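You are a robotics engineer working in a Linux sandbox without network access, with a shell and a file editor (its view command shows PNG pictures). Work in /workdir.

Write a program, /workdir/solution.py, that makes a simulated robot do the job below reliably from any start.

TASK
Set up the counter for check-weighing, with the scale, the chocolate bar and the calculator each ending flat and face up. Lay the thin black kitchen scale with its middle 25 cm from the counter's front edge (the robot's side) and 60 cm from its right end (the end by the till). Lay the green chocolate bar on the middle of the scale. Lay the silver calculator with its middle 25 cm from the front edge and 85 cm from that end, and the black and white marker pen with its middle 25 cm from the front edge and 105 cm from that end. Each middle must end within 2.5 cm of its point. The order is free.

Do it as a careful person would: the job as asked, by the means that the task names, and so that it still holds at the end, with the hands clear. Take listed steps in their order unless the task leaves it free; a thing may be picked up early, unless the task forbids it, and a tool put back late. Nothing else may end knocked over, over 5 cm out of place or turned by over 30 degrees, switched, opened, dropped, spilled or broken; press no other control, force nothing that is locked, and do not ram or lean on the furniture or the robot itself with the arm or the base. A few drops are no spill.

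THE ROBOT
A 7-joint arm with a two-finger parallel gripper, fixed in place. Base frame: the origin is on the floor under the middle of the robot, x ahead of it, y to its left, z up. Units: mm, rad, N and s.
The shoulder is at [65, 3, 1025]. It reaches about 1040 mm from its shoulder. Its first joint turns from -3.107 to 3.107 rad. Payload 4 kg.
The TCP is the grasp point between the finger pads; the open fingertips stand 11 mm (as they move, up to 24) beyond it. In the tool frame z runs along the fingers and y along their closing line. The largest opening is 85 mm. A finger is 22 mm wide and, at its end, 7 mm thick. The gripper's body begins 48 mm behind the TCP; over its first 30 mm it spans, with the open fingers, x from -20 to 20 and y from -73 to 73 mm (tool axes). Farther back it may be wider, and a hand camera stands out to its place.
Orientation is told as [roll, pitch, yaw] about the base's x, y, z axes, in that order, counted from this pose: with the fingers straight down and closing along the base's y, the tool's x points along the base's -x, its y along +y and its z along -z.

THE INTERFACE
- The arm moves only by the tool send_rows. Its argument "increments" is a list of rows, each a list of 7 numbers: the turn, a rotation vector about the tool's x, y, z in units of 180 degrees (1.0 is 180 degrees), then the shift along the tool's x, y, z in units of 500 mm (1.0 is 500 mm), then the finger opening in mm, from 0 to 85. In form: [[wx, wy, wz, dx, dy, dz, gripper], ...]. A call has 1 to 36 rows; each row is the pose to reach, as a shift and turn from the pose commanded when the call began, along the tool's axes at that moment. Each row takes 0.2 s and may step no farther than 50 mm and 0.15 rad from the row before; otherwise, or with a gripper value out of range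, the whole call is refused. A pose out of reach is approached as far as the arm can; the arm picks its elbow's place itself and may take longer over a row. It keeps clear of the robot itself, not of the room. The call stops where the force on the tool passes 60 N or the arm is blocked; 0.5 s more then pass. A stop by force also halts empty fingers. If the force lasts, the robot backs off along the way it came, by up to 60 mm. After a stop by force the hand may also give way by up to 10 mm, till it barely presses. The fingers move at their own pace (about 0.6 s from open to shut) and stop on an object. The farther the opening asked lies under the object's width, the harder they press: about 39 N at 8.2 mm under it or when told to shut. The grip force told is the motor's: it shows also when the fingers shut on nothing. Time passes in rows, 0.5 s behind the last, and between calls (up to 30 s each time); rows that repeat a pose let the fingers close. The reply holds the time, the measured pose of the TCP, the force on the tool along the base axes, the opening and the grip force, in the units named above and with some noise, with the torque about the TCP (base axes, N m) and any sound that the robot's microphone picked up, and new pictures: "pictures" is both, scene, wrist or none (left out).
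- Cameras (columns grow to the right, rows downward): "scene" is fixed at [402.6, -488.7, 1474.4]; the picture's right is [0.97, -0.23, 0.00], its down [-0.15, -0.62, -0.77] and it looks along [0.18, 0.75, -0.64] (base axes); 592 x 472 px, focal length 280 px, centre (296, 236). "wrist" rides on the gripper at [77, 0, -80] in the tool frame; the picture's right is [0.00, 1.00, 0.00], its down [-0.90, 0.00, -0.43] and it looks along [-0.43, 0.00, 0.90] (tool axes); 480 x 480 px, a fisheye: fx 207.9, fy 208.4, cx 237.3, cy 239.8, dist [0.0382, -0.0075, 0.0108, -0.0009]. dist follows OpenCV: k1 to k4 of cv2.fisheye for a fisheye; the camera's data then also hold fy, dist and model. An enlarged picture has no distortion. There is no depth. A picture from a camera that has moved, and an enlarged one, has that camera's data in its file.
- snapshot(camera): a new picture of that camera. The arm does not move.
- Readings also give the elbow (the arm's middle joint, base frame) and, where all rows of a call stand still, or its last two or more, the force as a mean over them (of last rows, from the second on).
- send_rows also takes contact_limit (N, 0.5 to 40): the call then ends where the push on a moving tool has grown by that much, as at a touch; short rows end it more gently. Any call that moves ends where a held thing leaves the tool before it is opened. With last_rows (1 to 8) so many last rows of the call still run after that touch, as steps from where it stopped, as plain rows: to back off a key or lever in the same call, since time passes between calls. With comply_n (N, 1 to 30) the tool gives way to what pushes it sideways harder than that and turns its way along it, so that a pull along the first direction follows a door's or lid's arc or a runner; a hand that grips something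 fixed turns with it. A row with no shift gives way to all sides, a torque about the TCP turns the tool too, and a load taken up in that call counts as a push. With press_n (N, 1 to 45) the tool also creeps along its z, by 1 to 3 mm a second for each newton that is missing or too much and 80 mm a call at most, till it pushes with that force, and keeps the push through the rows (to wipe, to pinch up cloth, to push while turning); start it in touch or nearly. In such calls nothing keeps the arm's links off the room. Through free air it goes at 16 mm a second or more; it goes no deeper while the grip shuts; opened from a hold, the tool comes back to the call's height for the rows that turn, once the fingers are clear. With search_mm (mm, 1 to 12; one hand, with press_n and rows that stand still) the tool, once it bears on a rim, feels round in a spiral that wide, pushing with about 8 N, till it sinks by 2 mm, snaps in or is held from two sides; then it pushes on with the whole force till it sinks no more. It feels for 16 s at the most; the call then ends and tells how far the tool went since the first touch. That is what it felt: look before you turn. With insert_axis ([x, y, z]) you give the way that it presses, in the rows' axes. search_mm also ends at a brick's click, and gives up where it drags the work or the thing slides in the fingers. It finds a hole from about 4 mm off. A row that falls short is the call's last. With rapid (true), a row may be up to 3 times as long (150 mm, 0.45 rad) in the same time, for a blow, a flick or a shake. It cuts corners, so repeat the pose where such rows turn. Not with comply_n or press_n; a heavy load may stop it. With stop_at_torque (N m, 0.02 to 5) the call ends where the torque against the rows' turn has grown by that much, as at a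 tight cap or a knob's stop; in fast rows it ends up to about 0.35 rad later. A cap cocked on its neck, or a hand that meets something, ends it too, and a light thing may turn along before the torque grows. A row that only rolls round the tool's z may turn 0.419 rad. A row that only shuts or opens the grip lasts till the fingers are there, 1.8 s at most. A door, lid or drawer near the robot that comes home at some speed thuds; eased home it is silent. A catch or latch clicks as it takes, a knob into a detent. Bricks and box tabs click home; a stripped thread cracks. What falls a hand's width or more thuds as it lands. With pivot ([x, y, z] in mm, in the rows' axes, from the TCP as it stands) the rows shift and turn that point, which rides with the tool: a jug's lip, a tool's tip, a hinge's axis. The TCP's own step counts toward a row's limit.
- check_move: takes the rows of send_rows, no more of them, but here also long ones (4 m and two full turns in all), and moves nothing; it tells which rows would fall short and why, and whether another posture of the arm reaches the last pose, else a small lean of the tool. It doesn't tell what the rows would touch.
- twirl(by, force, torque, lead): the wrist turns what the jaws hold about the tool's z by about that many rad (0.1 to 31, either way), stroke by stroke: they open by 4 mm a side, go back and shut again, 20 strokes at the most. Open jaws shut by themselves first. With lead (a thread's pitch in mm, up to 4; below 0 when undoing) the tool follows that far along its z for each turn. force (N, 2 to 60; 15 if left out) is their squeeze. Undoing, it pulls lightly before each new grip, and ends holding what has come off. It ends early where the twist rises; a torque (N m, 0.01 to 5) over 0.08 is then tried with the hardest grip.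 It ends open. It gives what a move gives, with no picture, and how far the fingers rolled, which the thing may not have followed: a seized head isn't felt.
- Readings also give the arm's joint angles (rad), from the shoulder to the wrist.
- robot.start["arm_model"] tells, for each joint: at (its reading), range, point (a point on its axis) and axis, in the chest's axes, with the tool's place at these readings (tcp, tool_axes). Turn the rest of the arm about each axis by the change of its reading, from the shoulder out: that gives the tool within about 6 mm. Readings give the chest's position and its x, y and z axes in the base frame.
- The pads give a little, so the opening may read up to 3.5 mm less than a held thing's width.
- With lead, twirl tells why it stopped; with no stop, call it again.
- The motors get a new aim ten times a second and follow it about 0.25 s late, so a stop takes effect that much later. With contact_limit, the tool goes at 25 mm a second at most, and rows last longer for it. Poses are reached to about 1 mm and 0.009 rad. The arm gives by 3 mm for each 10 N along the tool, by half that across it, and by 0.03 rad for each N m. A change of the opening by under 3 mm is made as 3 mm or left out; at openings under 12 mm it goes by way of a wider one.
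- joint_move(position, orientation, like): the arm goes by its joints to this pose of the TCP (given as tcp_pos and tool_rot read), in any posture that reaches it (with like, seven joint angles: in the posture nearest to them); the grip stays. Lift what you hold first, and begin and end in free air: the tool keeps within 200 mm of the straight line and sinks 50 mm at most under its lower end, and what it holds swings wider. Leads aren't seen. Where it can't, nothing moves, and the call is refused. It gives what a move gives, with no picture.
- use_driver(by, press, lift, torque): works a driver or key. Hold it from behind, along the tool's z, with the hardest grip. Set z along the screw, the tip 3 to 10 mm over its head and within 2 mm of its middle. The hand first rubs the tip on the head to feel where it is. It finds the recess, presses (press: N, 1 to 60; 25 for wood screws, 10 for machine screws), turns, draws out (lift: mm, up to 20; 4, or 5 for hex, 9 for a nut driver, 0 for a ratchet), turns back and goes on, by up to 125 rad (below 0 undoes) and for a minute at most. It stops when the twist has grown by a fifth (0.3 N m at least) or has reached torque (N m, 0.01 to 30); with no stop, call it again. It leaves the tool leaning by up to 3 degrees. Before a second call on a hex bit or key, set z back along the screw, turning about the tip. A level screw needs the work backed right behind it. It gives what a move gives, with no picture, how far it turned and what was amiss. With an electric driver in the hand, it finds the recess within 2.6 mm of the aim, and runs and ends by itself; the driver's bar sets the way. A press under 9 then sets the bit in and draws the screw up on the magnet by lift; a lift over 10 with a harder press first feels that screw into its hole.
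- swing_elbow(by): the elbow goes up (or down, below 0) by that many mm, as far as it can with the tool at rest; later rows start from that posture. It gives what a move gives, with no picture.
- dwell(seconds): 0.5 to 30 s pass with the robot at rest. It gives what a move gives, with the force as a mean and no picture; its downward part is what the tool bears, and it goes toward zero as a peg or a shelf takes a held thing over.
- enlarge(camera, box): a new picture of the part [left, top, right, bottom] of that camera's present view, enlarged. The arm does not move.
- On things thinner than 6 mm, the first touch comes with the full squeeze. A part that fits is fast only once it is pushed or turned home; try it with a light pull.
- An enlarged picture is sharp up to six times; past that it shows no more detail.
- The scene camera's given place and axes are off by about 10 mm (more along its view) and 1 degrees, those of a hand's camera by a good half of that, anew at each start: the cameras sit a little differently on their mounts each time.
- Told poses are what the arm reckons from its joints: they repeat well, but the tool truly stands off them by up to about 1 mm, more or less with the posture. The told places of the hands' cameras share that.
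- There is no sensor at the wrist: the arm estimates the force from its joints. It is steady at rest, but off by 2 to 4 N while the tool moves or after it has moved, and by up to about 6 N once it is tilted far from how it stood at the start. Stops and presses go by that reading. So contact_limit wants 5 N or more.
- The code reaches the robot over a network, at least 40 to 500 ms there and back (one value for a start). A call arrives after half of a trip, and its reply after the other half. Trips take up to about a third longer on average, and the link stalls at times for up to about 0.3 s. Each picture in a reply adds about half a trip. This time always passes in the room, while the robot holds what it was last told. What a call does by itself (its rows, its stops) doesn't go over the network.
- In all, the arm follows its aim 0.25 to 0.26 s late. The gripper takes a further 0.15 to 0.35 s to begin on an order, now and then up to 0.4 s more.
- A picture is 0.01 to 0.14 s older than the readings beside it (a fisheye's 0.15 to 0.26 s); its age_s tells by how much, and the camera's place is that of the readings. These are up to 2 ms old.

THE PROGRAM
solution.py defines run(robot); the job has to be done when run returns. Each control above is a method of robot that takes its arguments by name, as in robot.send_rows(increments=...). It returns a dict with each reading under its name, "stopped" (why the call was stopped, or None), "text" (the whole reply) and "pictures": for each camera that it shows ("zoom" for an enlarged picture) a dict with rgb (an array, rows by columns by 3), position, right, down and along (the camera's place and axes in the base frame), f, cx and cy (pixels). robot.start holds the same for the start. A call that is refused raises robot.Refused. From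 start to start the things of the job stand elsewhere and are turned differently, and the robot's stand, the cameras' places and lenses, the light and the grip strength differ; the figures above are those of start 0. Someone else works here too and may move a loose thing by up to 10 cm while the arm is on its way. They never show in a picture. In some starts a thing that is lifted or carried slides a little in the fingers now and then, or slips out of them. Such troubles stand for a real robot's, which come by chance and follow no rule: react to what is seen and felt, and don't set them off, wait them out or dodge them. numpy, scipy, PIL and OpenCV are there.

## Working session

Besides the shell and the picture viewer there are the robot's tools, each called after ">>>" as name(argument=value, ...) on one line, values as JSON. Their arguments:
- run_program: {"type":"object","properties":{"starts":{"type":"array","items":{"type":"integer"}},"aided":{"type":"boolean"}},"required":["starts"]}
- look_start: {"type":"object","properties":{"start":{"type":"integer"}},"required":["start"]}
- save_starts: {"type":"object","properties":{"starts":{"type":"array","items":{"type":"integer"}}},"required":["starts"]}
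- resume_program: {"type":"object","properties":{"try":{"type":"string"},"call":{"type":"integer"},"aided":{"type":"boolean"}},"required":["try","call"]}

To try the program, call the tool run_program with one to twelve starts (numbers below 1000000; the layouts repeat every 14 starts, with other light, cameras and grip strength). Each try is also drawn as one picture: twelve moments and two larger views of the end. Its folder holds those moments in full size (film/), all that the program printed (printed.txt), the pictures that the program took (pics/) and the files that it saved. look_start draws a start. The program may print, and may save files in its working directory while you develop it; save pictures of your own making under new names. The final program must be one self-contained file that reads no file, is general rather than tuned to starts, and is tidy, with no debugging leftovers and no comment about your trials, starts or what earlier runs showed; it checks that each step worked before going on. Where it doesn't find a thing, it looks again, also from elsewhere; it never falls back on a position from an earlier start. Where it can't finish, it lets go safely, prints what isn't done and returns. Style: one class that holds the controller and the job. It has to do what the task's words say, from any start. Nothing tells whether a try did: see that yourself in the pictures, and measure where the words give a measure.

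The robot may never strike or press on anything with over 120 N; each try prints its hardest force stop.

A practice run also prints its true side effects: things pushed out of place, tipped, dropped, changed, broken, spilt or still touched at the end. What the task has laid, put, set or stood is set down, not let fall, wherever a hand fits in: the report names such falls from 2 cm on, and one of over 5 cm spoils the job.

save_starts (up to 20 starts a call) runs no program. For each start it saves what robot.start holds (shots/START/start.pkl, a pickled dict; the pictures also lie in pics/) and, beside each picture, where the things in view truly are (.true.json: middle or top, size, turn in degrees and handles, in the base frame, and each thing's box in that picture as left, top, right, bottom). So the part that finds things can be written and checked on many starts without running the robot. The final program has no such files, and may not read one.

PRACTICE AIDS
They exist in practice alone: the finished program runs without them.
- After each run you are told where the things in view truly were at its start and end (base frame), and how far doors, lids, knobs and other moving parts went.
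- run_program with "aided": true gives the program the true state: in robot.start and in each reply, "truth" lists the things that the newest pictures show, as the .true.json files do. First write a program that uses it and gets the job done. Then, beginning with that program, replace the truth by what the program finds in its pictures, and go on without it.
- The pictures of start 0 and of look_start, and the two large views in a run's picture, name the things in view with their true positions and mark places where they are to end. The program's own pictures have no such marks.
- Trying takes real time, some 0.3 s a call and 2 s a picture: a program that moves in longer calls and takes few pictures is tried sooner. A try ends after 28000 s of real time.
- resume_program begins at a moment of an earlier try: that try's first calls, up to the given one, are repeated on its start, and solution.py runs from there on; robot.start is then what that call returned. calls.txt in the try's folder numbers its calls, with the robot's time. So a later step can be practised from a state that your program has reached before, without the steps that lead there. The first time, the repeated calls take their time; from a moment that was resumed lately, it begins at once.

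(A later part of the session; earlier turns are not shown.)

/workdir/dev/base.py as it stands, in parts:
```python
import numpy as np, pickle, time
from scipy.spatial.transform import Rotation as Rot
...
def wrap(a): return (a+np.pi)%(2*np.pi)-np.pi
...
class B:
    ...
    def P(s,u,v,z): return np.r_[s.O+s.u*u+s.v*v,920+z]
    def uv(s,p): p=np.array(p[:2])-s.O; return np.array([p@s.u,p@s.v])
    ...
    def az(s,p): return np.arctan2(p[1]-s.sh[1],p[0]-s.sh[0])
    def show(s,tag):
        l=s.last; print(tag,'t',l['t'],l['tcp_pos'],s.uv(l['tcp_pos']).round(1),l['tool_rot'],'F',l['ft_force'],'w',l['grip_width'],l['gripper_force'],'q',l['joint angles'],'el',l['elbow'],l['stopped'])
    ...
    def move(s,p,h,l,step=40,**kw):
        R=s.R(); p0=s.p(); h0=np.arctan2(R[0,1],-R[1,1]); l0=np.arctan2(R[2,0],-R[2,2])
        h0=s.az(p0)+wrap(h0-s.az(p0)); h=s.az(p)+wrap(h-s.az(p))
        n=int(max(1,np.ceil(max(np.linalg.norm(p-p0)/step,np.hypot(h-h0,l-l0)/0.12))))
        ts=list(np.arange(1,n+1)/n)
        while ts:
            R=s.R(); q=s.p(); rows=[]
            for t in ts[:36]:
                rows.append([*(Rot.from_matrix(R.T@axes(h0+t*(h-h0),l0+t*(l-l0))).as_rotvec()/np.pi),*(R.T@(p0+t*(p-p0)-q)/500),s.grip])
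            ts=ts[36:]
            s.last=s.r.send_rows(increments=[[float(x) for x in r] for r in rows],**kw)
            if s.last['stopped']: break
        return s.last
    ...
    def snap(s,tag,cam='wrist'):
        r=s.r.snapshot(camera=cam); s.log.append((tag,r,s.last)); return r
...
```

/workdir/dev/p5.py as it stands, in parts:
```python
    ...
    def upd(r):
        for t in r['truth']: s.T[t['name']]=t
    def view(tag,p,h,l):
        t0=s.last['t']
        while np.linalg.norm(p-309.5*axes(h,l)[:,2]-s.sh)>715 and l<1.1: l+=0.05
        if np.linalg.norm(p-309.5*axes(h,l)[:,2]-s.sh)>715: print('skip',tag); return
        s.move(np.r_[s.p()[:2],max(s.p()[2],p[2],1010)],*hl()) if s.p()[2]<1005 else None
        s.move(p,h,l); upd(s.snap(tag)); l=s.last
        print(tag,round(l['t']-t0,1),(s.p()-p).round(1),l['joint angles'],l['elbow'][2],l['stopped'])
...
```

>>> run_program(starts=[14,15,16,17,18,19,20], aided=true)

```text
start 14: the program crashed; ended at 0 s after 1 calls; force stops 0; side effects: none; picture: runs/007_start14/film.png
truly, at the start (base frame, mm): kitchen scale middle [665.0, 360.0, 929.0], turned -45.0 degrees; packing counter top [576.0, 541.0, 920.0], turned -45.0 degrees; chocolate bar middle [622.0, 31.0, 926.0], turned -45.0 degrees; calculator middle [309.0, 421.0, 930.0], turned -45.0 degrees; marker pen middle [152.0, 605.0, 929.0], turned -45.0 degrees; spares drawer middle [37.0, 659.0, 828.0], slid to 0.0 (shut 0.0, open 250.0); stationery drawer middle [358.0, 337.0, 828.0], slid to 0.0 (shut 0.0, open 250.0)
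truly, at the end (base frame, mm): kitchen scale middle [665.0, 360.0, 929.0], turned -45.0 degrees; packing counter top [576.0, 541.0, 920.0], turned -45.0 degrees; chocolate bar middle [622.0, 31.0, 926.0], turned -45.0 degrees; calculator middle [309.0, 421.0, 930.0], turned -45.0 degrees; marker pen middle [152.0, 605.0, 929.0], turned -45.0 degrees; spares drawer middle [37.0, 659.0, 828.0], slid to 0.0 (shut 0.0, open 250.0); stationery drawer middle [358.0, 337.0, 828.0], slid to 0.0 (shut 0.0, open 250.0)
truly, parts that move: spares drawer slides from 0 (shut) to 250 (open) mm: 0 at the start, 0 to 0 on the way, 0 at the end; stationery drawer slides from 0 (shut) to 250 (open) mm: 0 at the start, 0 to 0 on the way, 0 at the end
Traceback (most recent call last):
  File "solution.py", line 56, in run
    p=s.P(foot+330,60,270); s.jm(p,s.az(p),0.45); upd(s.snap('survey0')); s.show('jm')
                            ~~~~^^^^^^^^^^^^^^^^
  File "solution.py", line 23, in jm
    s.last=s.r.joint_move(position=list(p),orientation=list(Rot.from_matrix(axes(h,l)@R0).as_euler('xyz')),like=[az,0.3,0,1.3,0,1.2,wrap(h-az)])
           ~~~~~~~~~~~~~~^^^^^^^^^^^^^^^^^^^^^^^^^^^^^^^^^^^^^^^^^^^^^^^^^^^^^^^^^^^^^^^^^^^^^^^^^^^^^^^^^^^^^^^^^^^^^^^^^^^^^^^^^^^^^^^^^^^^^^^
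Refused: it found no way there; nothing moved

start 15: the program crashed; ended at 0 s after 1 calls; force stops 0; side effects: none; picture: runs/007_start15/film.png
truly, at the start (base frame, mm): kitchen scale middle [599.0, 142.0, 929.0], turned -45.0 degrees; packing counter top [576.0, 541.0, 920.0], turned -45.0 degrees; chocolate bar middle [708.0, -91.0, 926.0], turned -45.0 degrees; calculator middle [293.0, 381.0, 930.0], turned -45.0 degrees; marker pen middle [208.0, 518.0, 929.0], turned -45.0 degrees; stationery drawer middle [358.0, 337.0, 828.0], slid to 0.0 (shut 0.0, open 250.0)
truly, at the end (base frame, mm): kitchen scale middle [599.0, 142.0, 929.0], turned -45.0 degrees; packing counter top [576.0, 541.0, 920.0], turned -45.0 degrees; chocolate bar middle [708.0, -91.0, 926.0], turned -45.0 degrees; calculator middle [293.0, 381.0, 930.0], turned -45.0 degrees; marker pen middle [208.0, 518.0, 929.0], turned -45.0 degrees; stationery drawer middle [358.0, 337.0, 828.0], slid to 0.0 (shut 0.0, open 250.0)
truly, parts that move: stationery drawer slides from 0 (shut) to 250 (open) mm: 0 at the start, 0 to 0 on the way, 0 at the end
Traceback (most recent call last):
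  File "solution.py", line 56, in run
    p=s.P(foot+330,60,270); s.jm(p,s.az(p),0.45); upd(s.snap('survey0')); s.show('jm')
                            ~~~~^^^^^^^^^^^^^^^^
  File "solution.py", line 23, in jm
    s.last=s.r.joint_move(position=list(p),orientation=list(Rot.from_matrix(axes(h,l)@R0).as_euler('xyz')),like=[az,0.3,0,1.3,0,1.2,wrap(h-az)])
           ~~~~~~~~~~~~~~^^^^^^^^^^^^^^^^^^^^^^^^^^^^^^^^^^^^^^^^^^^^^^^^^^^^^^^^^^^^^^^^^^^^^^^^^^^^^^^^^^^^^^^^^^^^^^^^^^^^^^^^^^^^^^^^^^^^^^^
Refused: it found no way there; nothing moved

start 16: the program ran to its end; ended at 61 s after 35 calls; force stops 0; side effects: none; picture: runs/007_start16/film.png
truly, at the start (base frame, mm): kitchen scale middle [505.0, 146.0, 929.0], turned -45.0 degrees; packing counter top [576.0, 470.0, 920.0], turned -45.0 degrees; chocolate bar middle [719.0, -114.0, 926.0], turned -45.0 degrees; calculator middle [295.0, 311.0, 930.0], turned -45.0 degrees; marker pen middle [184.0, 478.0, 929.0], turned -45.0 degrees; spares drawer middle [37.0, 588.0, 828.0], slid to 0.0 (shut 0.0, open 250.0); stationery drawer middle [358.0, 267.0, 828.0], slid to 0.0 (shut 0.0, open 250.0)
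truly, at the end (base frame, mm): kitchen scale middle [505.0, 146.0, 929.0], turned -45.0 degrees; packing counter top [576.0, 470.0, 920.0], turned -45.0 degrees; chocolate bar middle [719.0, -114.0, 926.0], turned -45.0 degrees; calculator middle [295.0, 311.0, 930.0], turned -45.0 degrees; marker pen middle [184.0, 478.0, 929.0], turned -45.0 degrees; vacuum flask middle [1011.0, 121.0, 1046.0], turned -25.0 degrees
truly, parts that move: spares drawer slides from 0 (shut) to 250 (open) mm: 0 at the start, 0 to 0 on the way, 0 at the end; stationery drawer slides from 0 (shut) to 250 (open) mm: 0 at the start, 0 to 0 on the way, 0 at the end; kitchen scale tare button slides from 0 (shut) to 2 (open) mm: -0 at the start, -0 to -0 on the way, -0 at the end
jm t 5.6 [79.4, 486.2, 1190.5] [1117.6   60.3] [-0.002, 0.447, -1.607] F [-2.5, -0.3, -2.1] w 85.1 0.0 q [1.379, 0.099, -0.168, 1.389, 0.021, 1.206, -0.01] el [73.0, 39.1, 1444.0] None
survey1 5.8 [-1.5 -1.5 -1. ] [-0.714, 0.578, -2.276, 1.67, 0.773, 1.525, -0.787] 1380.1 None
survey2 2.9 [ 0.1 -1.  -1.2] [-0.798, 0.75, -1.815, 1.22, 1.107, 1.653, -0.682] 1336.9 None
cal0 4.2 [ 0.5 -0.3 -1.5] [0.469, 0.623, -1.237, 1.456, 0.841, 1.649, -2.182] 1370.0 None
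cal1 3.4 [ 0.4 -0.   1.1] [-0.375, 0.805, -2.208, 2.267, 1.307, 1.227, -1.342] 1320.0 None
cal2 3.5 [-0.4  0.3 -1.7] [0.031, 1.136, -1.99, 1.445, 0.962, 1.763, 0.597] 1207.1 None
look marker pen 3.4 [ 0.1  0.6 -0.4] [0.106, 0.595, -1.84, 1.908, 0.918, 1.126, -0.869] 1376.9 None
hover marker pen 2.6 [ 0.2 -0.2  0.3] [0.668, 1.014, -1.571, 1.407, 1.019, 1.658, 0.258] 1252.0 None
look calculator 4.4 [-0.3 -0.1 -0.1] [-0.724, 0.574, -2.272, 2.124, 0.78, 1.121, -0.888] 1381.0 None
hover calculator 1.5 [ 0.1 -0.3  0.3] [-0.188, 0.478, -1.576, 2.016, 0.525, 1.183, -0.819] 1401.1 None
look kitchen scale 3.4 [ 0.3  0.3 -0.7] [-0.986, 0.583, -1.925, 1.957, 0.88, 1.124, -0.862] 1378.9 None
hover kitchen scale 4.4 [ 0.7  0.1 -0.6] [-0.202, 1.091, -1.796, 1.628, 1.072, 1.744, 0.833] 1225.0 None
look chocolate bar 6.6 [-0.6 -0.2  1.4] [-0.838, 0.674, -1.244, 1.407, 0.895, 1.121, -0.62] 1358.0 None
hover chocolate bar 2.3 [-0.8  0.4 -0.7] [-0.356, 1.059, -0.927, 0.557, 0.815, 1.679, -0.864] 1235.0 None

start 17: the program ran to its end; ended at 64 s after 35 calls; force stops 0; side effects: none; picture: runs/007_start17/film.png
truly, at the start (base frame, mm): kitchen scale middle [472.0, 252.0, 929.0], turned -45.0 degrees; packing counter top [611.0, 506.0, 920.0], turned -45.0 degrees; chocolate bar middle [721.0, 89.0, 926.0], turned -45.0 degrees; calculator middle [353.0, 390.0, 930.0], turned -45.0 degrees; marker pen middle [261.0, 486.0, 929.0], turned -45.0 degrees; spares drawer middle [72.0, 624.0, 828.0], slid to 0.0 (shut 0.0, open 250.0)
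truly, at the end (base frame, mm): kitchen scale middle [472.0, 252.0, 929.0], turned -45.0 degrees; packing counter top [611.0, 506.0, 920.0], turned -45.0 degrees; chocolate bar middle [721.0, 89.0, 926.0], turned -45.0 degrees; calculator middle [353.0, 390.0, 930.0], turned -45.0 degrees; marker pen middle [261.0, 486.0, 929.0], turned -45.0 degrees; vacuum flask middle [1046.0, 156.0, 1046.0], turned -25.0 degrees; mug middle [1124.0, 50.0, 967.0], turned -75.0 degrees
truly, parts that move: spares drawer slides from 0 (shut) to 250 (open) mm: 0 at the start, 0 to 0 on the way, 0 at the end; kitchen scale tare button slides from 0 (shut) to 2 (open) mm: -0 at the start, -0 to -0 on the way, -0 at the end; stapler arm turns from 0 (shut) to 9 (open) degrees: -0 at the start, -0 to -0 on the way, -0 at the end
jm t 5.2 [115.0, 521.2, 1189.9] [1116.5   60. ] [0.003, 0.452, -1.669] F [0.8, -1.4, -1.9] w 85.2 0.1 q [1.438, 0.182, -0.031, 1.295, 0.009, 1.213, 0.003] el [75.0, 74.9, 1439.1] None
survey1 3.4 [-1.8 -0.5 -0.6] [1.035, -0.106, 0.276, 1.593, 0.054, 1.208, -0.054] 1443.0 None
survey2 3.0 [ 0.3 -1.5 -1.4] [0.476, 0.34, 0.754, 1.157, -0.335, 1.292, 0.225] 1420.0 None
cal0 3.5 [-2.   1.7 -0.3] [1.55, 0.51, 0.702, 1.312, -0.016, 1.377, -1.41] 1389.9 None
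cal1 3.7 [ 1.1 -0.5  0.2] [1.806, -0.175, 0.798, 2.21, 0.456, 0.382, -0.436] 1439.9 None
cal2 6.8 [-0.4  0.5 -0.5] [0.389, 0.504, -0.492, 1.286, -0.07, 1.374, 1.492] 1394.8 None
look marker pen 3.8 [ 0.8 -1.9  0.5] [0.883, 0.066, -0.302, 1.85, 0.026, 0.775, -0.012] 1445.0 None
hover marker pen 2.8 [0.2 0.5 0. ] [0.965, 0.604, -0.375, 1.295, 0.216, 1.286, 1.012] 1371.9 None
look calculator 4.7 [ 0.2 -0.2 -0.2] [0.691, -0.028, -0.222, 1.948, -0.017, 0.764, 0.021] 1445.2 None
hover calculator 1.5 [-0.  -0.3  0.8] [0.806, 0.29, -0.197, 1.761, 0.066, 1.101, -0.243] 1428.0 None
look kitchen scale 3.6 [-0.4  0.8 -0.5] [0.522, -0.037, -0.026, 1.953, 0.002, 0.782, -0.003] 1444.9 None
hover kitchen scale 4.9 [ 0.3 -0.4  0. ] [0.627, 0.452, -0.208, 1.518, 0.094, 1.182, 1.511] 1403.9 None
look chocolate bar 6.7 [-0.1 -1.1  0.7] [0.367, 0.386, 0.353, 1.447, -0.206, 0.883, 0.161] 1414.2 None
hover chocolate bar 3.4 [-0.3  0.   0.6] [0.278, 0.969, 0.501, 0.574, -0.372, 1.621, -0.801] 1260.9 None

start 18: the program crashed; ended at 0 s after 1 calls; force stops 0; side effects: none; picture: runs/007_start18/film.png
truly, at the start (base frame, mm): kitchen scale middle [469.0, 318.0, 929.0], turned -45.0 degrees; packing counter top [576.0, 541.0, 920.0], turned -45.0 degrees; chocolate bar middle [776.0, -65.0, 926.0], turned -45.0 degrees; calculator middle [268.0, 429.0, 930.0], turned -45.0 degrees; marker pen middle [82.0, 578.0, 929.0], turned -45.0 degrees; kitchen scale tare button middle [447.0, 218.0, 939.0], slid to -0.0 (shut 0.0, open 2.0); stationery drawer middle [358.0, 337.0, 828.0], slid to 0.0 (shut 0.0, open 250.0)
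truly, at the end (base frame, mm): kitchen scale middle [469.0, 318.0, 929.0], turned -45.0 degrees; packing counter top [576.0, 541.0, 920.0], turned -45.0 degrees; chocolate bar middle [776.0, -65.0, 926.0], turned -45.0 degrees; calculator middle [268.0, 429.0, 930.0], turned -45.0 degrees; marker pen middle [82.0, 578.0, 929.0], turned -45.0 degrees; kitchen scale tare button middle [447.0, 218.0, 939.0], slid to -0.0 (shut 0.0, open 2.0); stationery drawer middle [358.0, 337.0, 828.0], slid to 0.0 (shut 0.0, open 250.0)
truly, parts that move: kitchen scale tare button slides from 0 (shut) to 2 (open) mm: -0 at the start, -0 to -0 on the way, -0 at the end; stationery drawer slides from 0 (shut) to 250 (open) mm: 0 at the start, 0 to 0 on the way, 0 at the end
Traceback (most recent call last):
  File "solution.py", line 56, in run
    p=s.P(foot+330,60,270); s.jm(p,s.az(p),0.45); upd(s.snap('survey0')); s.show('jm')
                            ~~~~^^^^^^^^^^^^^^^^
  File "solution.py", line 23, in jm
    s.last=s.r.joint_move(position=list(p),orientation=list(Rot.from_matrix(axes(h,l)@R0).as_euler('xyz')),like=[az,0.3,0,1.3,0,1.2,wrap(h-az)])
           ~~~~~~~~~~~~~~^^^^^^^^^^^^^^^^^^^^^^^^^^^^^^^^^^^^^^^^^^^^^^^^^^^^^^^^^^^^^^^^^^^^^^^^^^^^^^^^^^^^^^^^^^^^^^^^^^^^^^^^^^^^^^^^^^^^^^^
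Refused: it found no way there; nothing moved

start 19: the program crashed; ended at 0 s after 1 calls; force stops 0; side effects: none; picture: runs/007_start19/film.png
truly, at the start (base frame, mm): kitchen scale middle [419.0, 267.0, 929.0], turned -45.0 degrees; packing counter top [541.0, 506.0, 920.0], turned -45.0 degrees; chocolate bar middle [674.0, 118.0, 926.0], turned -45.0 degrees; calculator middle [237.0, 407.0, 930.0], turned -45.0 degrees; marker pen middle [105.0, 547.0, 929.0], turned -45.0 degrees; kitchen scale tare button middle [397.0, 168.0, 939.0], slid to -0.0 (shut 0.0, open 2.0); stationery drawer middle [323.0, 302.0, 828.0], slid to 0.0 (shut 0.0, open 250.0); stapler arm middle [712.0, 490.0, 961.0], turned to -0.0 degrees (shut 0.0, open 9.0)
truly, at the end (base frame, mm): kitchen scale middle [419.0, 267.0, 929.0], turned -45.0 degrees; packing counter top [541.0, 506.0, 920.0], turned -45.0 degrees; chocolate bar middle [674.0, 118.0, 926.0], turned -45.0 degrees; calculator middle [237.0, 407.0, 930.0], turned -45.0 degrees; marker pen middle [105.0, 547.0, 929.0], turned -45.0 degrees; kitchen scale tare button middle [397.0, 168.0, 939.0], slid to -0.0 (shut 0.0, open 2.0); stationery drawer middle [323.0, 302.0, 828.0], slid to 0.0 (shut 0.0, open 250.0); stapler arm middle [712.0, 490.0, 961.0], turned to -0.0 degrees (shut 0.0, open 9.0)
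truly, parts that move: kitchen scale tare button slides from 0 (shut) to 2 (open) mm: -0 at the start, -0 to -0 on the way, -0 at the end; stationery drawer slides from 0 (shut) to 250 (open) mm: 0 at the start, 0 to 0 on the way, 0 at the end; stapler arm turns from 0 (shut) to 9 (open) degrees: -0 at the start, -0 to -0 on the way, -0 at the end
Traceback (most recent call last):
  File "solution.py", line 56, in run
    p=s.P(foot+330,60,270); s.jm(p,s.az(p),0.45); upd(s.snap('survey0')); s.show('jm')
                            ~~~~^^^^^^^^^^^^^^^^
  File "solution.py", line 23, in jm
    s.last=s.r.joint_move(position=list(p),orientation=list(Rot.from_matrix(axes(h,l)@R0).as_euler('xyz')),like=[az,0.3,0,1.3,0,1.2,wrap(h-az)])
           ~~~~~~~~~~~~~~^^^^^^^^^^^^^^^^^^^^^^^^^^^^^^^^^^^^^^^^^^^^^^^^^^^^^^^^^^^^^^^^^^^^^^^^^^^^^^^^^^^^^^^^^^^^^^^^^^^^^^^^^^^^^^^^^^^^^^^
Refused: it found no way there; nothing moved

start 20: the program ran to its end; ended at 53 s after 33 calls; force stops 0; side effects: none; picture: runs/007_start20/film.png
truly, at the start (base frame, mm): kitchen scale middle [296.0, -563.0, 929.0], turned -135.0 degrees; packing counter top [576.0, -612.0, 920.0], turned -135.0 degrees; chocolate bar middle [137.0, -922.0, 926.0], turned -135.0 degrees; calculator middle [472.0, -260.0, 930.0], turned -135.0 degrees; marker pen middle [715.0, -60.0, 929.0], turned -135.0 degrees; kitchen scale tare button middle [196.0, -541.0, 939.0], slid to -0.0 (shut 0.0, open 2.0)
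truly, at the end (base frame, mm): kitchen scale middle [296.0, -563.0, 929.0], turned -135.0 degrees; packing counter top [576.0, -612.0, 920.0], turned -135.0 degrees; chocolate bar middle [137.0, -922.0, 926.0], turned -135.0 degrees; calculator middle [472.0, -260.0, 930.0], turned -135.0 degrees; marker pen middle [732.0, -112.0, 928.0], turned -134.0 degrees; vacuum flask middle [226.0, -1047.0, 1046.0], turned -115.0 degrees; flask cup middle [226.0, -1047.0, 1152.0], turned -115.0 degrees; mug middle [120.0, -1124.0, 967.0], turned -165.0 degrees; drink carton middle [332.0, -1124.0, 972.0], turned -132.0 degrees; drink carton middle [264.0, -1176.0, 972.0], turned -141.0 degrees; drink carton middle [195.0, -1228.0, 972.0], turned -143.0 degrees; drink carton middle [403.0, -1195.0, 972.0], turned -139.0 degrees
truly, parts that move: kitchen scale tare button slides from 0 (shut) to 2 (open) mm: -0 at the start, -0 to -0 on the way, -0 at the end; spares drawer slides from 0 (shut) to 250 (open) mm: 0 at the start, 0 to 0 on the way, 0 at the end; stationery drawer slides from 0 (shut) to 250 (open) mm: 0 at the start, 0 to 0 on the way, 0 at the end
jm t 5.2 [617.4, -89.5, 1189.3] [1153.7   59.8] [0.002, 0.452, 2.977] F [0.6, 0.9, -0.7] w 85.2 0.0 q [-0.136, 0.281, 0.035, 1.164, -0.01, 1.243, 0.005] el [174.9, -20.9, 1429.0] None
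survey1 2.6 [ 0.5 -2.  -0.2] [-0.513, 0.021, 0.363, 1.475, -0.024, 1.199, 0.031] 1445.0 None
survey2 2.7 [-0.3 -0.1  1.7] [-1.143, 0.44, 0.684, 0.991, -0.372, 1.358, 0.215] 1404.0 None
cal0 3.3 [ 1.8 -1.9 -2. ] [-0.082, 0.661, 0.805, 1.107, -0.155, 1.461, -1.319] 1354.1 None
cal1 3.6 [-0.6 -1.1 -0.7] [-0.054, 0.01, 0.651, 2.096, -0.082, 0.337, 0.093] 1445.1 None
cal2 3.6 [-0.2  0.4  1.2] [-0.737, 0.581, 0.284, 1.098, -0.452, 1.527, 1.735] 1375.0 None
look marker pen 3.4 [ 0.1 -0.6 -0.5] [0.274, 0.386, 0.546, 1.48, -0.316, 0.895, 0.246] 1413.0 None
hover marker pen 2.5 [-0.1 -0.9  0.7] [-0.014, 0.955, 0.314, 0.572, -0.257, 1.635, 0.965] 1266.1 None
look calculator 4.9 [ 0.2 -1.4  1.6] [0.044, -0.059, 0.586, 1.963, 0.054, 0.773, -0.037] 1445.1 None
hover calculator 1.5 [-0.1  0.9 -0.6] [-0.052, 0.311, 0.6, 1.78, -0.19, 1.117, -0.079] 1424.0 None
look kitchen scale 3.6 [ 0.9 -0.6  1.1] [-0.576, 0.305, 0.808, 1.632, -0.37, 0.873, 0.318] 1425.1 None
hover kitchen scale 4.1 [ 0.2  0.  -1.3] [-0.852, 0.702, 0.312, 1.091, -0.197, 1.372, 1.923] 1345.1 None
look chocolate bar 5.8 [-0.1  0.5  0.5] [-1.335, 0.974, 0.644, 0.55, -0.654, 1.018, 0.199] 1257.9 None
skip hover chocolate bar
```

```bash
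cd /workdir; cat > dev/p6.py <<'E'
def run(robot):
    s=B(robot); f=open('dbg.txt','w')
    foot=s.uv(s.sh)[0]
    def hl():
        R=s.R(); return np.arctan2(R[0,1],-R[1,1]),np.arctan2(R[2,0],-R[2,2])
    def pr(tag): l=s.last; print(tag,l['t'],l['tcp_pos'],l['joint angles'],l['elbow'][2],l['stopped'],file=f,flush=True)
    def jm(tag,p,h,l):
        try: s.jm(p,h,l); pr(tag)
        except robot.Refused as e: print(tag,'refused',e,file=f)
    pr('start')
    p=s.P(foot+330,60,270); jm('left',p,s.az(p),0.45)
    a=s.az(s.p()); p=np.r_[s.sh[:2]+480*np.array([np.cos(a),np.sin(a)]),1190]
    jm('own',p,a,0.3)
    for du,v,z,l in ((330,100,270,.3),(0,50,270,.45),(-400,100,270,.3),(50,20,130,.45),(330,60,270,.45),(-30,20,130,.45),(-300,200,130,0)):
        p=s.P(foot+du,v,z); s.move(p,s.az(p),l); pr(f'move {du}')
        if abs(s.last['joint angles'][2])>1:
            s.last=robot.swing_elbow(by=150); pr('  swing')
        if abs(s.last['joint angles'][2])>1: jm('  jm',p,s.az(p),l)
E
cat dev/base.py dev/p6.py > solution.py
```

```text
(no output)
```

>>> run_program(starts=[14,18], aided=true)

```text
start 14: the program ran to its end; ended at 25 s after 9 calls; force stops 0; side effects: none; picture: runs/008_start14/film.png
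truly, at the start (base frame, mm): kitchen scale middle [665.0, 360.0, 929.0], turned -45.0 degrees; packing counter top [576.0, 541.0, 920.0], turned -45.0 degrees; chocolate bar middle [622.0, 31.0, 926.0], turned -45.0 degrees; calculator middle [309.0, 421.0, 930.0], turned -45.0 degrees; marker pen middle [152.0, 605.0, 929.0], turned -45.0 degrees; spares drawer middle [37.0, 659.0, 828.0], slid to 0.0 (shut 0.0, open 250.0); stationery drawer middle [358.0, 337.0, 828.0], slid to 0.0 (shut 0.0, open 250.0)
truly, at the end (base frame, mm): kitchen scale middle [665.0, 360.0, 929.0], turned -45.0 degrees; packing counter top [576.0, 541.0, 920.0], turned -45.0 degrees; chocolate bar middle [622.0, 31.0, 926.0], turned -45.0 degrees; calculator middle [309.0, 421.0, 930.0], turned -45.0 degrees; marker pen middle [152.0, 605.0, 929.0], turned -45.0 degrees; kitchen scale tare button middle [643.0, 260.0, 939.0], slid to -0.0 (shut 0.0, open 2.0); vacuum flask middle [1011.0, 191.0, 1046.0], turned -25.0 degrees
truly, parts that move: spares drawer slides from 0 (shut) to 250 (open) mm: 0 at the start, 0 to 0 on the way, 0 at the end; stationery drawer slides from 0 (shut) to 250 (open) mm: 0 at the start, 0 to 0 on the way, 0 at the end; kitchen scale tare button slides from 0 (shut) to 2 (open) mm: -0 at the start, -0 to -0 on the way, -0 at the end

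start 18: the program ran to its end; ended at 29 s after 9 calls; force stops 0; side effects: none; picture: runs/008_start18/film.png
truly, at the start (base frame, mm): kitchen scale middle [469.0, 318.0, 929.0], turned -45.0 degrees; packing counter top [576.0, 541.0, 920.0], turned -45.0 degrees; chocolate bar middle [776.0, -65.0, 926.0], turned -45.0 degrees; calculator middle [268.0, 429.0, 930.0], turned -45.0 degrees; marker pen middle [82.0, 578.0, 929.0], turned -45.0 degrees; kitchen scale tare button middle [447.0, 218.0, 939.0], slid to -0.0 (shut 0.0, open 2.0); stationery drawer middle [358.0, 337.0, 828.0], slid to 0.0 (shut 0.0, open 250.0)
truly, at the end (base frame, mm): kitchen scale middle [469.0, 318.0, 929.0], turned -45.0 degrees; packing counter top [576.0, 541.0, 920.0], turned -45.0 degrees; chocolate bar middle [776.0, -65.0, 926.0], turned -45.0 degrees; calculator middle [268.0, 429.0, 930.0], turned -45.0 degrees; marker pen middle [82.0, 578.0, 929.0], turned -45.0 degrees; kitchen scale tare button middle [447.0, 218.0, 939.0], slid to -0.0 (shut 0.0, open 2.0)
truly, parts that move: kitchen scale tare button slides from 0 (shut) to 2 (open) mm: -0 at the start, -0 to -0 on the way, -0 at the end; stationery drawer slides from 0 (shut) to 250 (open) mm: 0 at the start, 0 to 0 on the way, 0 at the end; stapler arm turns from 0 (shut) to 9 (open) degrees: -0 at the start, -0 to -0 on the way, -0 at the end; spares drawer slides from 0 (shut) to 250 (open) mm: 0 at the start, 0 to 0 on the way, 0 at the end; cleaning drawer slides from 0 (shut) to 250 (open) mm: 0 at the start, 0 to 0 on the way, 0 at the end
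```

```bash
cd /workdir; cat runs/008*/dbg.txt
```

```text
start 0.0 [104.7, 424.7, 1095.9] [1.464, 0.274, 0.002, 1.375, 0.0, 1.492, 1.679] 1430.0 None
left refused it found no way there; nothing moved
own refused it found no way there; nothing moved
move 330 4.2 [143.3, 549.9, 1189.9] [1.592, 0.386, 0.314, 0.97, -0.148, 1.501, 0.091] 1414.1 None
move 0 7.6 [340.7, 279.9, 1191.7] [1.122, -0.134, 0.284, 1.609, 0.061, 1.215, -0.052] 1442.1 None
move -400 11.2 [657.7, 34.2, 1191.0] [0.351, 0.55, 0.714, 0.766, -0.428, 1.621, 0.195] 1382.2 None
move 50 15.2 [285.9, 295.5, 1050.2] [1.145, -0.143, 0.201, 2.079, 0.051, 0.752, -0.051] 1441.0 None
move 330 18.2 [113.4, 520.7, 1189.9] [1.169, 0.209, -0.394, 1.276, 0.119, 1.23, -0.08] 1437.0 None
move -30 21.1 [339.7, 238.1, 1047.8] [0.7, -0.147, 0.01, 2.093, -0.021, 0.74, 0.019] 1441.1 None
move -300 24.7 [658.9, 176.5, 1051.1] [0.351, 0.845, 0.241, 0.55, -0.178, 1.758, 0.063] 1302.8 None
start 0.0 [354.8, 292.5, 1096.3] [0.735, 0.25, -0.056, 1.408, 0.012, 1.489, 2.351] 1433.0 None
left refused it found no way there; nothing moved
own 7.6 [400.7, 338.2, 1190.0] [0.789, 0.185, 0.014, 1.234, -0.002, 1.421, 0.009] 1438.0 None
move 330 10.9 [144.3, 550.0, 1190.9] [1.265, 0.405, -0.276, 0.941, 0.129, 1.51, -0.075] 1412.2 None
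move 0 13.3 [341.3, 280.6, 1189.2] [0.789, -0.122, 0.014, 1.613, -0.009, 1.197, 0.012] 1442.0 None
move -400 16.1 [659.0, 33.8, 1191.7] [0.234, 0.529, 0.433, 0.747, -0.264, 1.602, 0.126] 1387.0 None
move 50 19.3 [285.3, 296.4, 1049.5] [0.801, -0.133, -0.105, 2.073, -0.019, 0.745, 0.023] 1442.0 None
move 330 21.6 [115.0, 522.1, 1190.4] [1.192, 0.208, -0.358, 1.274, 0.105, 1.227, -0.07] 1436.9 None
move -30 25.1 [339.2, 237.8, 1047.6] [0.731, -0.143, 0.028, 2.087, 0.003, 0.75, -0.009] 1441.0 None
move -300 28.5 [659.6, 176.0, 1051.4] [0.356, 0.846, 0.272, 0.548, -0.204, 1.761, 0.073] 1302.8 None
```

```bash
cd /workdir; python3 - <<'E'
s=open('dev/base.py').read()
s=s.replace("h0=s.az(p0)+wrap(h0-s.az(p0));","q7=s.last['joint angles'][6]; h0=s.az(p0)+q7+wrap(h0-s.az(p0)-q7);")
s=s.replace("import numpy as np, pickle, time","import numpy as np, pickle, time, builtins\n_f=open('dbg.txt','w')\ndef print(*a,**k): builtins.print(*a,file=_f,flush=True)")
open('dev/base.py','w').write(s)
s=open('dev/p5.py').read()
s=s.replace("    p=s.P(foot+330,60,270); s.jm(p,s.az(p),0.45); upd(s.snap('survey0')); s.show('jm')\n    for k,du in ((1,-30),(2,-400)):\n        p=s.P(foot+du,60,270); view(f'survey{k}',p,s.az(p),0.45)",
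"""    s.show('start')
    if abs(s.last['joint angles'][2])>0.8:
        p=s.P(foot-30,90,270)
        try: s.jm(p,s.az(p),0.4); s.show('jm')
        except robot.Refused: print('refused')
    for k,du in ((1,-30),(2,-400),(0,330)):
        p=s.P(foot+du,90,270); view(f'survey{k}',p,s.az(p),0.4)""")
open('dev/p5.py','w').write(s)
E
cat dev/base.py dev/p5.py > solution.py
```

```text
(no output)
```

>>> run_program(starts=[0,1,4,5,7,8,9,10,11,12,13], aided=true)

```text
start 0: the program ran to its end; ended at 62 s after 36 calls; force stops 0; side effects: none; picture: runs/009_start0/film.png
truly, at the start (base frame, mm): kitchen scale middle [665.0, 360.0, 929.0], turned -45.0 degrees; packing counter top [576.0, 541.0, 920.0], turned -45.0 degrees; chocolate bar middle [622.0, 31.0, 926.0], turned -45.0 degrees; calculator middle [309.0, 421.0, 930.0], turned -45.0 degrees; marker pen middle [152.0, 605.0, 929.0], turned -45.0 degrees
truly, at the end (base frame, mm): kitchen scale middle [665.0, 360.0, 929.0], turned -45.0 degrees; packing counter top [576.0, 541.0, 920.0], turned -45.0 degrees; chocolate bar middle [622.0, 31.0, 926.0], turned -45.0 degrees; calculator middle [309.0, 421.0, 930.0], turned -45.0 degrees; marker pen middle [152.0, 605.0, 929.0], turned -45.0 degrees; cleaning drawer middle [680.0, 16.0, 828.0], slid to 0.0 (shut 0.0, open 250.0); vacuum flask middle [1011.0, 191.0, 1046.0], turned -25.0 degrees; stationery drawer middle [358.0, 337.0, 828.0], slid to 0.0 (shut 0.0, open 250.0)
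truly, parts that move: stationery drawer slides from 0 (shut) to 250 (open) mm: 0 at the start, 0 to 0 on the way, 0 at the end; kitchen scale tare button slides from 0 (shut) to 2 (open) mm: -0 at the start, -0 to -0 on the way, -0 at the end; cleaning drawer slides from 0 (shut) to 250 (open) mm: 0 at the start, 0 to 0 on the way, 0 at the end; spares drawer slides from 0 (shut) to 250 (open) mm: 0 at the start, 0 to 0 on the way, 0 at the end; stapler arm turns from 0 (shut) to 9 (open) degrees: -0 at the start, -0 to -0 on the way, -0 at the end

start 1: the program ran to its end; ended at 60 s after 36 calls; force stops 0; side effects: none; picture: runs/009_start1/film.png
truly, at the start (base frame, mm): kitchen scale middle [599.0, 142.0, 929.0], turned -45.0 degrees; packing counter top [576.0, 541.0, 920.0], turned -45.0 degrees; chocolate bar middle [708.0, -91.0, 926.0], turned -45.0 degrees; calculator middle [293.0, 381.0, 930.0], turned -45.0 degrees; marker pen middle [208.0, 518.0, 929.0], turned -45.0 degrees; kitchen scale tare button middle [577.0, 43.0, 939.0], slid to -0.0 (shut 0.0, open 2.0)
truly, at the end (base frame, mm): kitchen scale middle [599.0, 142.0, 929.0], turned -45.0 degrees; packing counter top [576.0, 541.0, 920.0], turned -45.0 degrees; chocolate bar middle [708.0, -91.0, 926.0], turned -45.0 degrees; calculator middle [293.0, 381.0, 930.0], turned -45.0 degrees; marker pen middle [267.0, 587.0, 929.0], turned -36.0 degrees; kitchen scale tare button middle [577.0, 43.0, 939.0], slid to -0.0 (shut 0.0, open 2.0); vacuum flask middle [1011.0, 191.0, 1046.0], turned -25.0 degrees
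truly, parts that move: kitchen scale tare button slides from 0 (shut) to 2 (open) mm: -0 at the start, -0 to -0 on the way, -0 at the end; stationery drawer slides from 0 (shut) to 250 (open) mm: 0 at the start, 0 to 0 on the way, 0 at the end; stapler arm turns from 0 (shut) to 9 (open) degrees: -0 at the start, -0 to -0 on the way, -0 at the end; cleaning drawer slides from 0 (shut) to 250 (open) mm: 0 at the start, 0 to 0 on the way, 0 at the end

start 4: the program ran to its end; ended at 69 s after 35 calls; force stops 0; side effects: none; picture: runs/009_start4/film.png
truly, at the start (base frame, mm): kitchen scale middle [469.0, 318.0, 929.0], turned -45.0 degrees; packing counter top [576.0, 541.0, 920.0], turned -45.0 degrees; chocolate bar middle [776.0, -65.0, 926.0], turned -45.0 degrees; calculator middle [268.0, 429.0, 930.0], turned -45.0 degrees; marker pen middle [82.0, 578.0, 929.0], turned -45.0 degrees; spares drawer middle [37.0, 659.0, 828.0], slid to 0.0 (shut 0.0, open 250.0); stationery drawer middle [358.0, 337.0, 828.0], slid to 0.0 (shut 0.0, open 250.0)
truly, at the end (base frame, mm): kitchen scale middle [446.0, 388.0, 929.0], turned -46.0 degrees; packing counter top [576.0, 541.0, 920.0], turned -45.0 degrees; chocolate bar middle [776.0, -65.0, 926.0], turned -45.0 degrees; calculator middle [268.0, 429.0, 930.0], turned -45.0 degrees; marker pen middle [82.0, 578.0, 929.0], turned -45.0 degrees; mug middle [1089.0, 85.0, 967.0], turned -75.0 degrees; vacuum flask middle [1011.0, 191.0, 1046.0], turned -25.0 degrees
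truly, parts that move: spares drawer slides from 0 (shut) to 250 (open) mm: 0 at the start, 0 to 0 on the way, 0 at the end; stationery drawer slides from 0 (shut) to 250 (open) mm: 0 at the start, 0 to 0 on the way, 0 at the end; cleaning drawer slides from 0 (shut) to 250 (open) mm: 0 at the start, 0 to 0 on the way, 0 at the end; stapler arm turns from 0 (shut) to 9 (open) degrees: -0 at the start, -0 to -0 on the way, -0 at the end; kitchen scale tare button slides from 0 (shut) to 2 (open) mm: -0 at the start, -0 to -0 on the way, -0 at the end

start 5: the program ran to its end; ended at 50 s after 34 calls; force stops 0; side effects: none; picture: runs/009_start5/film.png
truly, at the start (base frame, mm): kitchen scale middle [419.0, 267.0, 929.0], turned -45.0 degrees; packing counter top [541.0, 506.0, 920.0], turned -45.0 degrees; chocolate bar middle [674.0, 118.0, 926.0], turned -45.0 degrees; calculator middle [237.0, 407.0, 930.0], turned -45.0 degrees; marker pen middle [105.0, 547.0, 929.0], turned -45.0 degrees; kitchen scale tare button middle [397.0, 168.0, 939.0], slid to -0.0 (shut 0.0, open 2.0); stationery drawer middle [323.0, 302.0, 828.0], slid to 0.0 (shut 0.0, open 250.0)
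truly, at the end (base frame, mm): kitchen scale middle [419.0, 267.0, 929.0], turned -45.0 degrees; packing counter top [541.0, 506.0, 920.0], turned -45.0 degrees; chocolate bar middle [674.0, 118.0, 926.0], turned -45.0 degrees; calculator middle [237.0, 407.0, 930.0], turned -45.0 degrees; marker pen middle [105.0, 547.0, 929.0], turned -45.0 degrees; stapler middle [711.0, 491.0, 936.0], turned -45.0 degrees; stapler arm middle [712.0, 490.0, 961.0], turned to -0.0 degrees (shut 0.0, open 9.0)
truly, parts that move: kitchen scale tare button slides from 0 (shut) to 2 (open) mm: -0 at the start, -0 to -0 on the way, -0 at the end; stationery drawer slides from 0 (shut) to 250 (open) mm: 0 at the start, 0 to 0 on the way, 0 at the end; stapler arm turns from 0 (shut) to 9 (open) degrees: -0 at the start, -0 to -0 on the way, -0 at the end

start 7: the program ran to its end; ended at 57 s after 36 calls; force stops 0; side effects: none; picture: runs/009_start7/film.png
truly, at the start (base frame, mm): kitchen scale middle [541.0, 390.0, 929.0], turned -45.0 degrees; packing counter top [611.0, 577.0, 920.0], turned -45.0 degrees; chocolate bar middle [806.0, 98.0, 926.0], turned -45.0 degrees; calculator middle [324.0, 446.0, 930.0], turned -45.0 degrees; marker pen middle [219.0, 557.0, 929.0], turned -45.0 degrees; kitchen scale tare button middle [519.0, 290.0, 939.0], slid to -0.0 (shut 0.0, open 2.0)
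truly, at the end (base frame, mm): kitchen scale middle [541.0, 390.0, 929.0], turned -45.0 degrees; packing counter top [611.0, 577.0, 920.0], turned -45.0 degrees; chocolate bar middle [806.0, 98.0, 926.0], turned -45.0 degrees; calculator middle [324.0, 446.0, 930.0], turned -45.0 degrees; cleaning drawer middle [716.0, 51.0, 828.0], slid to 0.0 (shut 0.0, open 250.0); vacuum flask middle [1046.0, 227.0, 1046.0], turned -25.0 degrees; mug middle [1124.0, 121.0, 967.0], turned -75.0 degrees; flask cup middle [1046.0, 227.0, 1152.0], turned -25.0 degrees; drink carton middle [1176.0, 264.0, 972.0], turned -51.0 degrees; drink carton middle [1227.0, 196.0, 972.0], turned -53.0 degrees
truly, parts that move: kitchen scale tare button slides from 0 (shut) to 2 (open) mm: -0 at the start, -0 to -0 on the way, -0 at the end; stationery drawer slides from 0 (shut) to 250 (open) mm: 0 at the start, 0 to 0 on the way, 0 at the end; cleaning drawer slides from 0 (shut) to 250 (open) mm: 0 at the start, 0 to 0 on the way, 0 at the end; spares drawer slides from 0 (shut) to 250 (open) mm: 0 at the start, 0 to 0 on the way, 0 at the end; stapler arm turns from 0 (shut) to 9 (open) degrees: -0 at the start, -0 to -0 on the way, -0 at the end

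start 8: the program ran to its end; ended at 63 s after 35 calls; force stops 0; side effects: none; picture: runs/009_start8/film.png
truly, at the start (base frame, mm): kitchen scale middle [593.0, 478.0, 929.0], turned -45.0 degrees; packing counter top [611.0, 577.0, 920.0], turned -45.0 degrees; chocolate bar middle [753.0, -94.0, 926.0], turned -45.0 degrees; calculator middle [347.0, 387.0, 930.0], turned -45.0 degrees; marker pen middle [196.0, 553.0, 929.0], turned -45.0 degrees; stationery drawer middle [394.0, 373.0, 828.0], slid to 0.0 (shut 0.0, open 250.0); kitchen scale tare button middle [571.0, 378.0, 939.0], slid to -0.0 (shut 0.0, open 2.0)
truly, at the end (base frame, mm): kitchen scale middle [593.0, 478.0, 929.0], turned -45.0 degrees; packing counter top [611.0, 577.0, 920.0], turned -45.0 degrees; chocolate bar middle [753.0, -94.0, 926.0], turned -45.0 degrees; calculator middle [347.0, 387.0, 930.0], turned -45.0 degrees; cleaning drawer middle [716.0, 51.0, 828.0], slid to 0.0 (shut 0.0, open 250.0); mug middle [1124.0, 121.0, 967.0], turned -75.0 degrees; vacuum flask middle [1046.0, 227.0, 1046.0], turned -25.0 degrees
truly, parts that move: stationery drawer slides from 0 (shut) to 250 (open) mm: 0 at the start, 0 to 0 on the way, 0 at the end; kitchen scale tare button slides from 0 (shut) to 2 (open) mm: -0 at the start, -0 to -0 on the way, -0 at the end; stapler arm turns from 0 (shut) to 9 (open) degrees: -0 at the start, -0 to 0.1 on the way, -0 at the end; cleaning drawer slides from 0 (shut) to 250 (open) mm: 0 at the start, 0 to 0 on the way, 0 at the end; spares drawer slides from 0 (shut) to 250 (open) mm: 0 at the start, 0 to 0 on the way, 0 at the end

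start 9: the program ran to its end; ended at 66 s after 35 calls; force stops 0; side effects: none; picture: runs/009_start9/film.png
truly, at the start (base frame, mm): kitchen scale middle [435.0, 375.0, 929.0], turned -45.0 degrees; packing counter top [576.0, 541.0, 920.0], turned -45.0 degrees; chocolate bar middle [650.0, -56.0, 926.0], turned -45.0 degrees; calculator middle [258.0, 467.0, 930.0], turned -45.0 degrees; marker pen middle [112.0, 560.0, 929.0], turned -45.0 degrees; kitchen scale tare button middle [413.0, 276.0, 939.0], slid to -0.0 (shut 0.0, open 2.0); stationery drawer middle [359.0, 337.0, 828.0], slid to 0.0 (shut 0.0, open 250.0)
truly, at the end (base frame, mm): kitchen scale middle [435.0, 375.0, 929.0], turned -45.0 degrees; packing counter top [576.0, 541.0, 920.0], turned -45.0 degrees; chocolate bar middle [650.0, -56.0, 926.0], turned -45.0 degrees; calculator middle [258.0, 467.0, 930.0], turned -45.0 degrees; marker pen middle [112.0, 560.0, 929.0], turned -45.0 degrees; vacuum flask middle [1011.0, 191.0, 1046.0], turned -25.0 degrees
truly, parts that move: kitchen scale tare button slides from 0 (shut) to 2 (open) mm: -0 at the start, -0 to -0 on the way, -0 at the end; stationery drawer slides from 0 (shut) to 250 (open) mm: 0 at the start, 0 to 0 on the way, 0 at the end; stapler arm turns from 0 (shut) to 9 (open) degrees: -0 at the start, -0 to -0 on the way, -0 at the end; cleaning drawer slides from 0 (shut) to 250 (open) mm: 0 at the start, 0 to 0 on the way, 0 at the end

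start 10: the program ran to its end; ended at 73 s after 35 calls; force stops 0; side effects: none; picture: runs/009_start10/film.png
truly, at the start (base frame, mm): kitchen scale middle [655.0, 417.0, 929.0], turned -45.0 degrees; packing counter top [611.0, 577.0, 920.0], turned -45.0 degrees; chocolate bar middle [836.0, 138.0, 926.0], turned -45.0 degrees; calculator middle [398.0, 387.0, 930.0], turned -45.0 degrees; marker pen middle [148.0, 586.0, 929.0], turned -45.0 degrees; stationery drawer middle [394.0, 373.0, 828.0], slid to 0.0 (shut 0.0, open 250.0); spares drawer middle [72.0, 694.0, 828.0], slid to 0.0 (shut 0.0, open 250.0)
truly, at the end (base frame, mm): kitchen scale middle [655.0, 417.0, 929.0], turned -45.0 degrees; packing counter top [611.0, 577.0, 920.0], turned -45.0 degrees; chocolate bar middle [836.0, 138.0, 926.0], turned -45.0 degrees; calculator middle [398.0, 387.0, 930.0], turned -45.0 degrees; cleaning drawer middle [716.0, 51.0, 828.0], slid to 0.0 (shut 0.0, open 250.0); vacuum flask middle [1046.0, 227.0, 1046.0], turned -25.0 degrees; mug middle [1124.0, 121.0, 967.0], turned -75.0 degrees; flask cup middle [1046.0, 227.0, 1152.0], turned -25.0 degrees; drink carton middle [1124.0, 333.0, 972.0], turned -42.0 degrees; drink carton middle [1176.0, 264.0, 972.0], turned -51.0 degrees; drink carton middle [1227.0, 196.0, 972.0], turned -53.0 degrees
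truly, parts that move: stationery drawer slides from 0 (shut) to 250 (open) mm: 0 at the start, 0 to 0 on the way, 0 at the end; spares drawer slides from 0 (shut) to 250 (open) mm: 0 at the start, 0 to 0 on the way, 0 at the end; kitchen scale tare button slides from 0 (shut) to 2 (open) mm: -0 at the start, -0 to -0 on the way, -0 at the end; cleaning drawer slides from 0 (shut) to 250 (open) mm: 0 at the start, 0 to 0 on the way, 0 at the end; stapler arm turns from 0 (shut) to 9 (open) degrees: -0 at the start, -0 to -0 on the way, -0 at the end

start 11: the program ran to its end; ended at 67 s after 36 calls; force stops 0; side effects: none; picture: runs/009_start11/film.png
truly, at the start (base frame, mm): kitchen scale middle [530.0, 267.0, 929.0], turned -45.0 degrees; packing counter top [576.0, 612.0, 920.0], turned -45.0 degrees; chocolate bar middle [711.0, 59.0, 926.0], turned -45.0 degrees; calculator middle [297.0, 571.0, 930.0], turned -45.0 degrees; marker pen middle [114.0, 726.0, 929.0], turned -45.0 degrees; kitchen scale tare button middle [508.0, 167.0, 939.0], slid to -0.0 (shut 0.0, open 2.0); cleaning drawer middle [680.0, 87.0, 828.0], slid to 0.0 (shut 0.0, open 250.0)
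truly, at the end (base frame, mm): kitchen scale middle [530.0, 267.0, 929.0], turned -45.0 degrees; packing counter top [576.0, 612.0, 920.0], turned -45.0 degrees; chocolate bar middle [711.0, 59.0, 926.0], turned -45.0 degrees; calculator middle [337.0, 497.0, 930.0], turned -50.0 degrees; marker pen middle [114.0, 726.0, 929.0], turned -45.0 degrees; cleaning drawer middle [680.0, 87.0, 828.0], slid to 0.0 (shut 0.0, open 250.0); vacuum flask middle [1011.0, 262.0, 1046.0], turned -25.0 degrees; mug middle [1089.0, 156.0, 967.0], turned -75.0 degrees; flask cup middle [1011.0, 262.0, 1152.0], turned -25.0 degrees
truly, parts that move: kitchen scale tare button slides from 0 (shut) to 2 (open) mm: -0 at the start, -0 to -0 on the way, -0 at the end; cleaning drawer slides from 0 (shut) to 250 (open) mm: 0 at the start, 0 to 0 on the way, 0 at the end; stationery drawer slides from 0 (shut) to 250 (open) mm: 0 at the start, 0 to 0 on the way, 0 at the end; spares drawer slides from 0 (shut) to 250 (open) mm: 0 at the start, 0 to 0 on the way, 0 at the end; stapler arm turns from 0 (shut) to 9 (open) degrees: -0 at the start, -0 to -0 on the way, -0 at the end

start 12: the program ran to its end; ended at 73 s after 35 calls; force stops 0; side effects: none; picture: runs/009_start12/film.png
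truly, at the start (base frame, mm): kitchen scale middle [506.0, 335.0, 929.0], turned -45.0 degrees; packing counter top [576.0, 541.0, 920.0], turned -45.0 degrees; chocolate bar middle [758.0, -61.0, 926.0], turned -45.0 degrees; calculator middle [194.0, 433.0, 930.0], turned -45.0 degrees; marker pen middle [49.0, 605.0, 929.0], turned -45.0 degrees; kitchen scale tare button middle [484.0, 236.0, 939.0], slid to -0.0 (shut 0.0, open 2.0); stationery drawer middle [358.0, 337.0, 828.0], slid to 0.0 (shut 0.0, open 250.0)
truly, at the end (base frame, mm): kitchen scale middle [506.0, 335.0, 929.0], turned -45.0 degrees; packing counter top [576.0, 541.0, 920.0], turned -45.0 degrees; chocolate bar middle [758.0, -61.0, 926.0], turned -45.0 degrees; calculator middle [194.0, 433.0, 930.0], turned -45.0 degrees; marker pen middle [57.0, 702.0, 930.0], turned -29.0 degrees; vacuum flask middle [1011.0, 191.0, 1046.0], turned -25.0 degrees; mug middle [1089.0, 85.0, 967.0], turned -75.0 degrees; kitchen scale tare button middle [484.0, 236.0, 939.0], slid to -0.0 (shut 0.0, open 2.0)
truly, parts that move: kitchen scale tare button slides from 0 (shut) to 2 (open) mm: -0 at the start, -0 to -0 on the way, -0 at the end; stationery drawer slides from 0 (shut) to 250 (open) mm: 0 at the start, 0 to 0 on the way, 0 at the end; stapler arm turns from 0 (shut) to 9 (open) degrees: -0 at the start, -0 to -0 on the way, -0 at the end; spares drawer slides from 0 (shut) to 250 (open) mm: 0 at the start, 0 to 0 on the way, 0 at the end

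start 13: the program ran to its end; ended at 55 s after 35 calls; force stops 0; side effects: none; picture: runs/009_start13/film.png
truly, at the start (base frame, mm): kitchen scale middle [500.0, 405.0, 929.0], turned -45.0 degrees; packing counter top [576.0, 541.0, 920.0], turned -45.0 degrees; chocolate bar middle [747.0, 20.0, 926.0], turned -45.0 degrees; calculator middle [294.0, 484.0, 930.0], turned -45.0 degrees; marker pen middle [154.0, 601.0, 929.0], turned -45.0 degrees; stationery drawer middle [358.0, 337.0, 828.0], slid to 0.0 (shut 0.0, open 250.0)
truly, at the end (base frame, mm): kitchen scale middle [500.0, 405.0, 929.0], turned -45.0 degrees; packing counter top [576.0, 541.0, 920.0], turned -45.0 degrees; chocolate bar middle [747.0, 20.0, 926.0], turned -45.0 degrees; calculator middle [294.0, 484.0, 930.0], turned -45.0 degrees; marker pen middle [154.0, 601.0, 929.0], turned -45.0 degrees; vacuum flask middle [1011.0, 191.0, 1046.0], turned -25.0 degrees
truly, parts that move: stationery drawer slides from 0 (shut) to 250 (open) mm: 0 at the start, 0 to 0 on the way, 0 at the end; kitchen scale tare button slides from 0 (shut) to 2 (open) mm: -0 at the start, -0 to -0 on the way, -0 at the end; stapler arm turns from 0 (shut) to 9 (open) degrees: -0 at the start, -0 to -0 on the way, -0 at the end
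```

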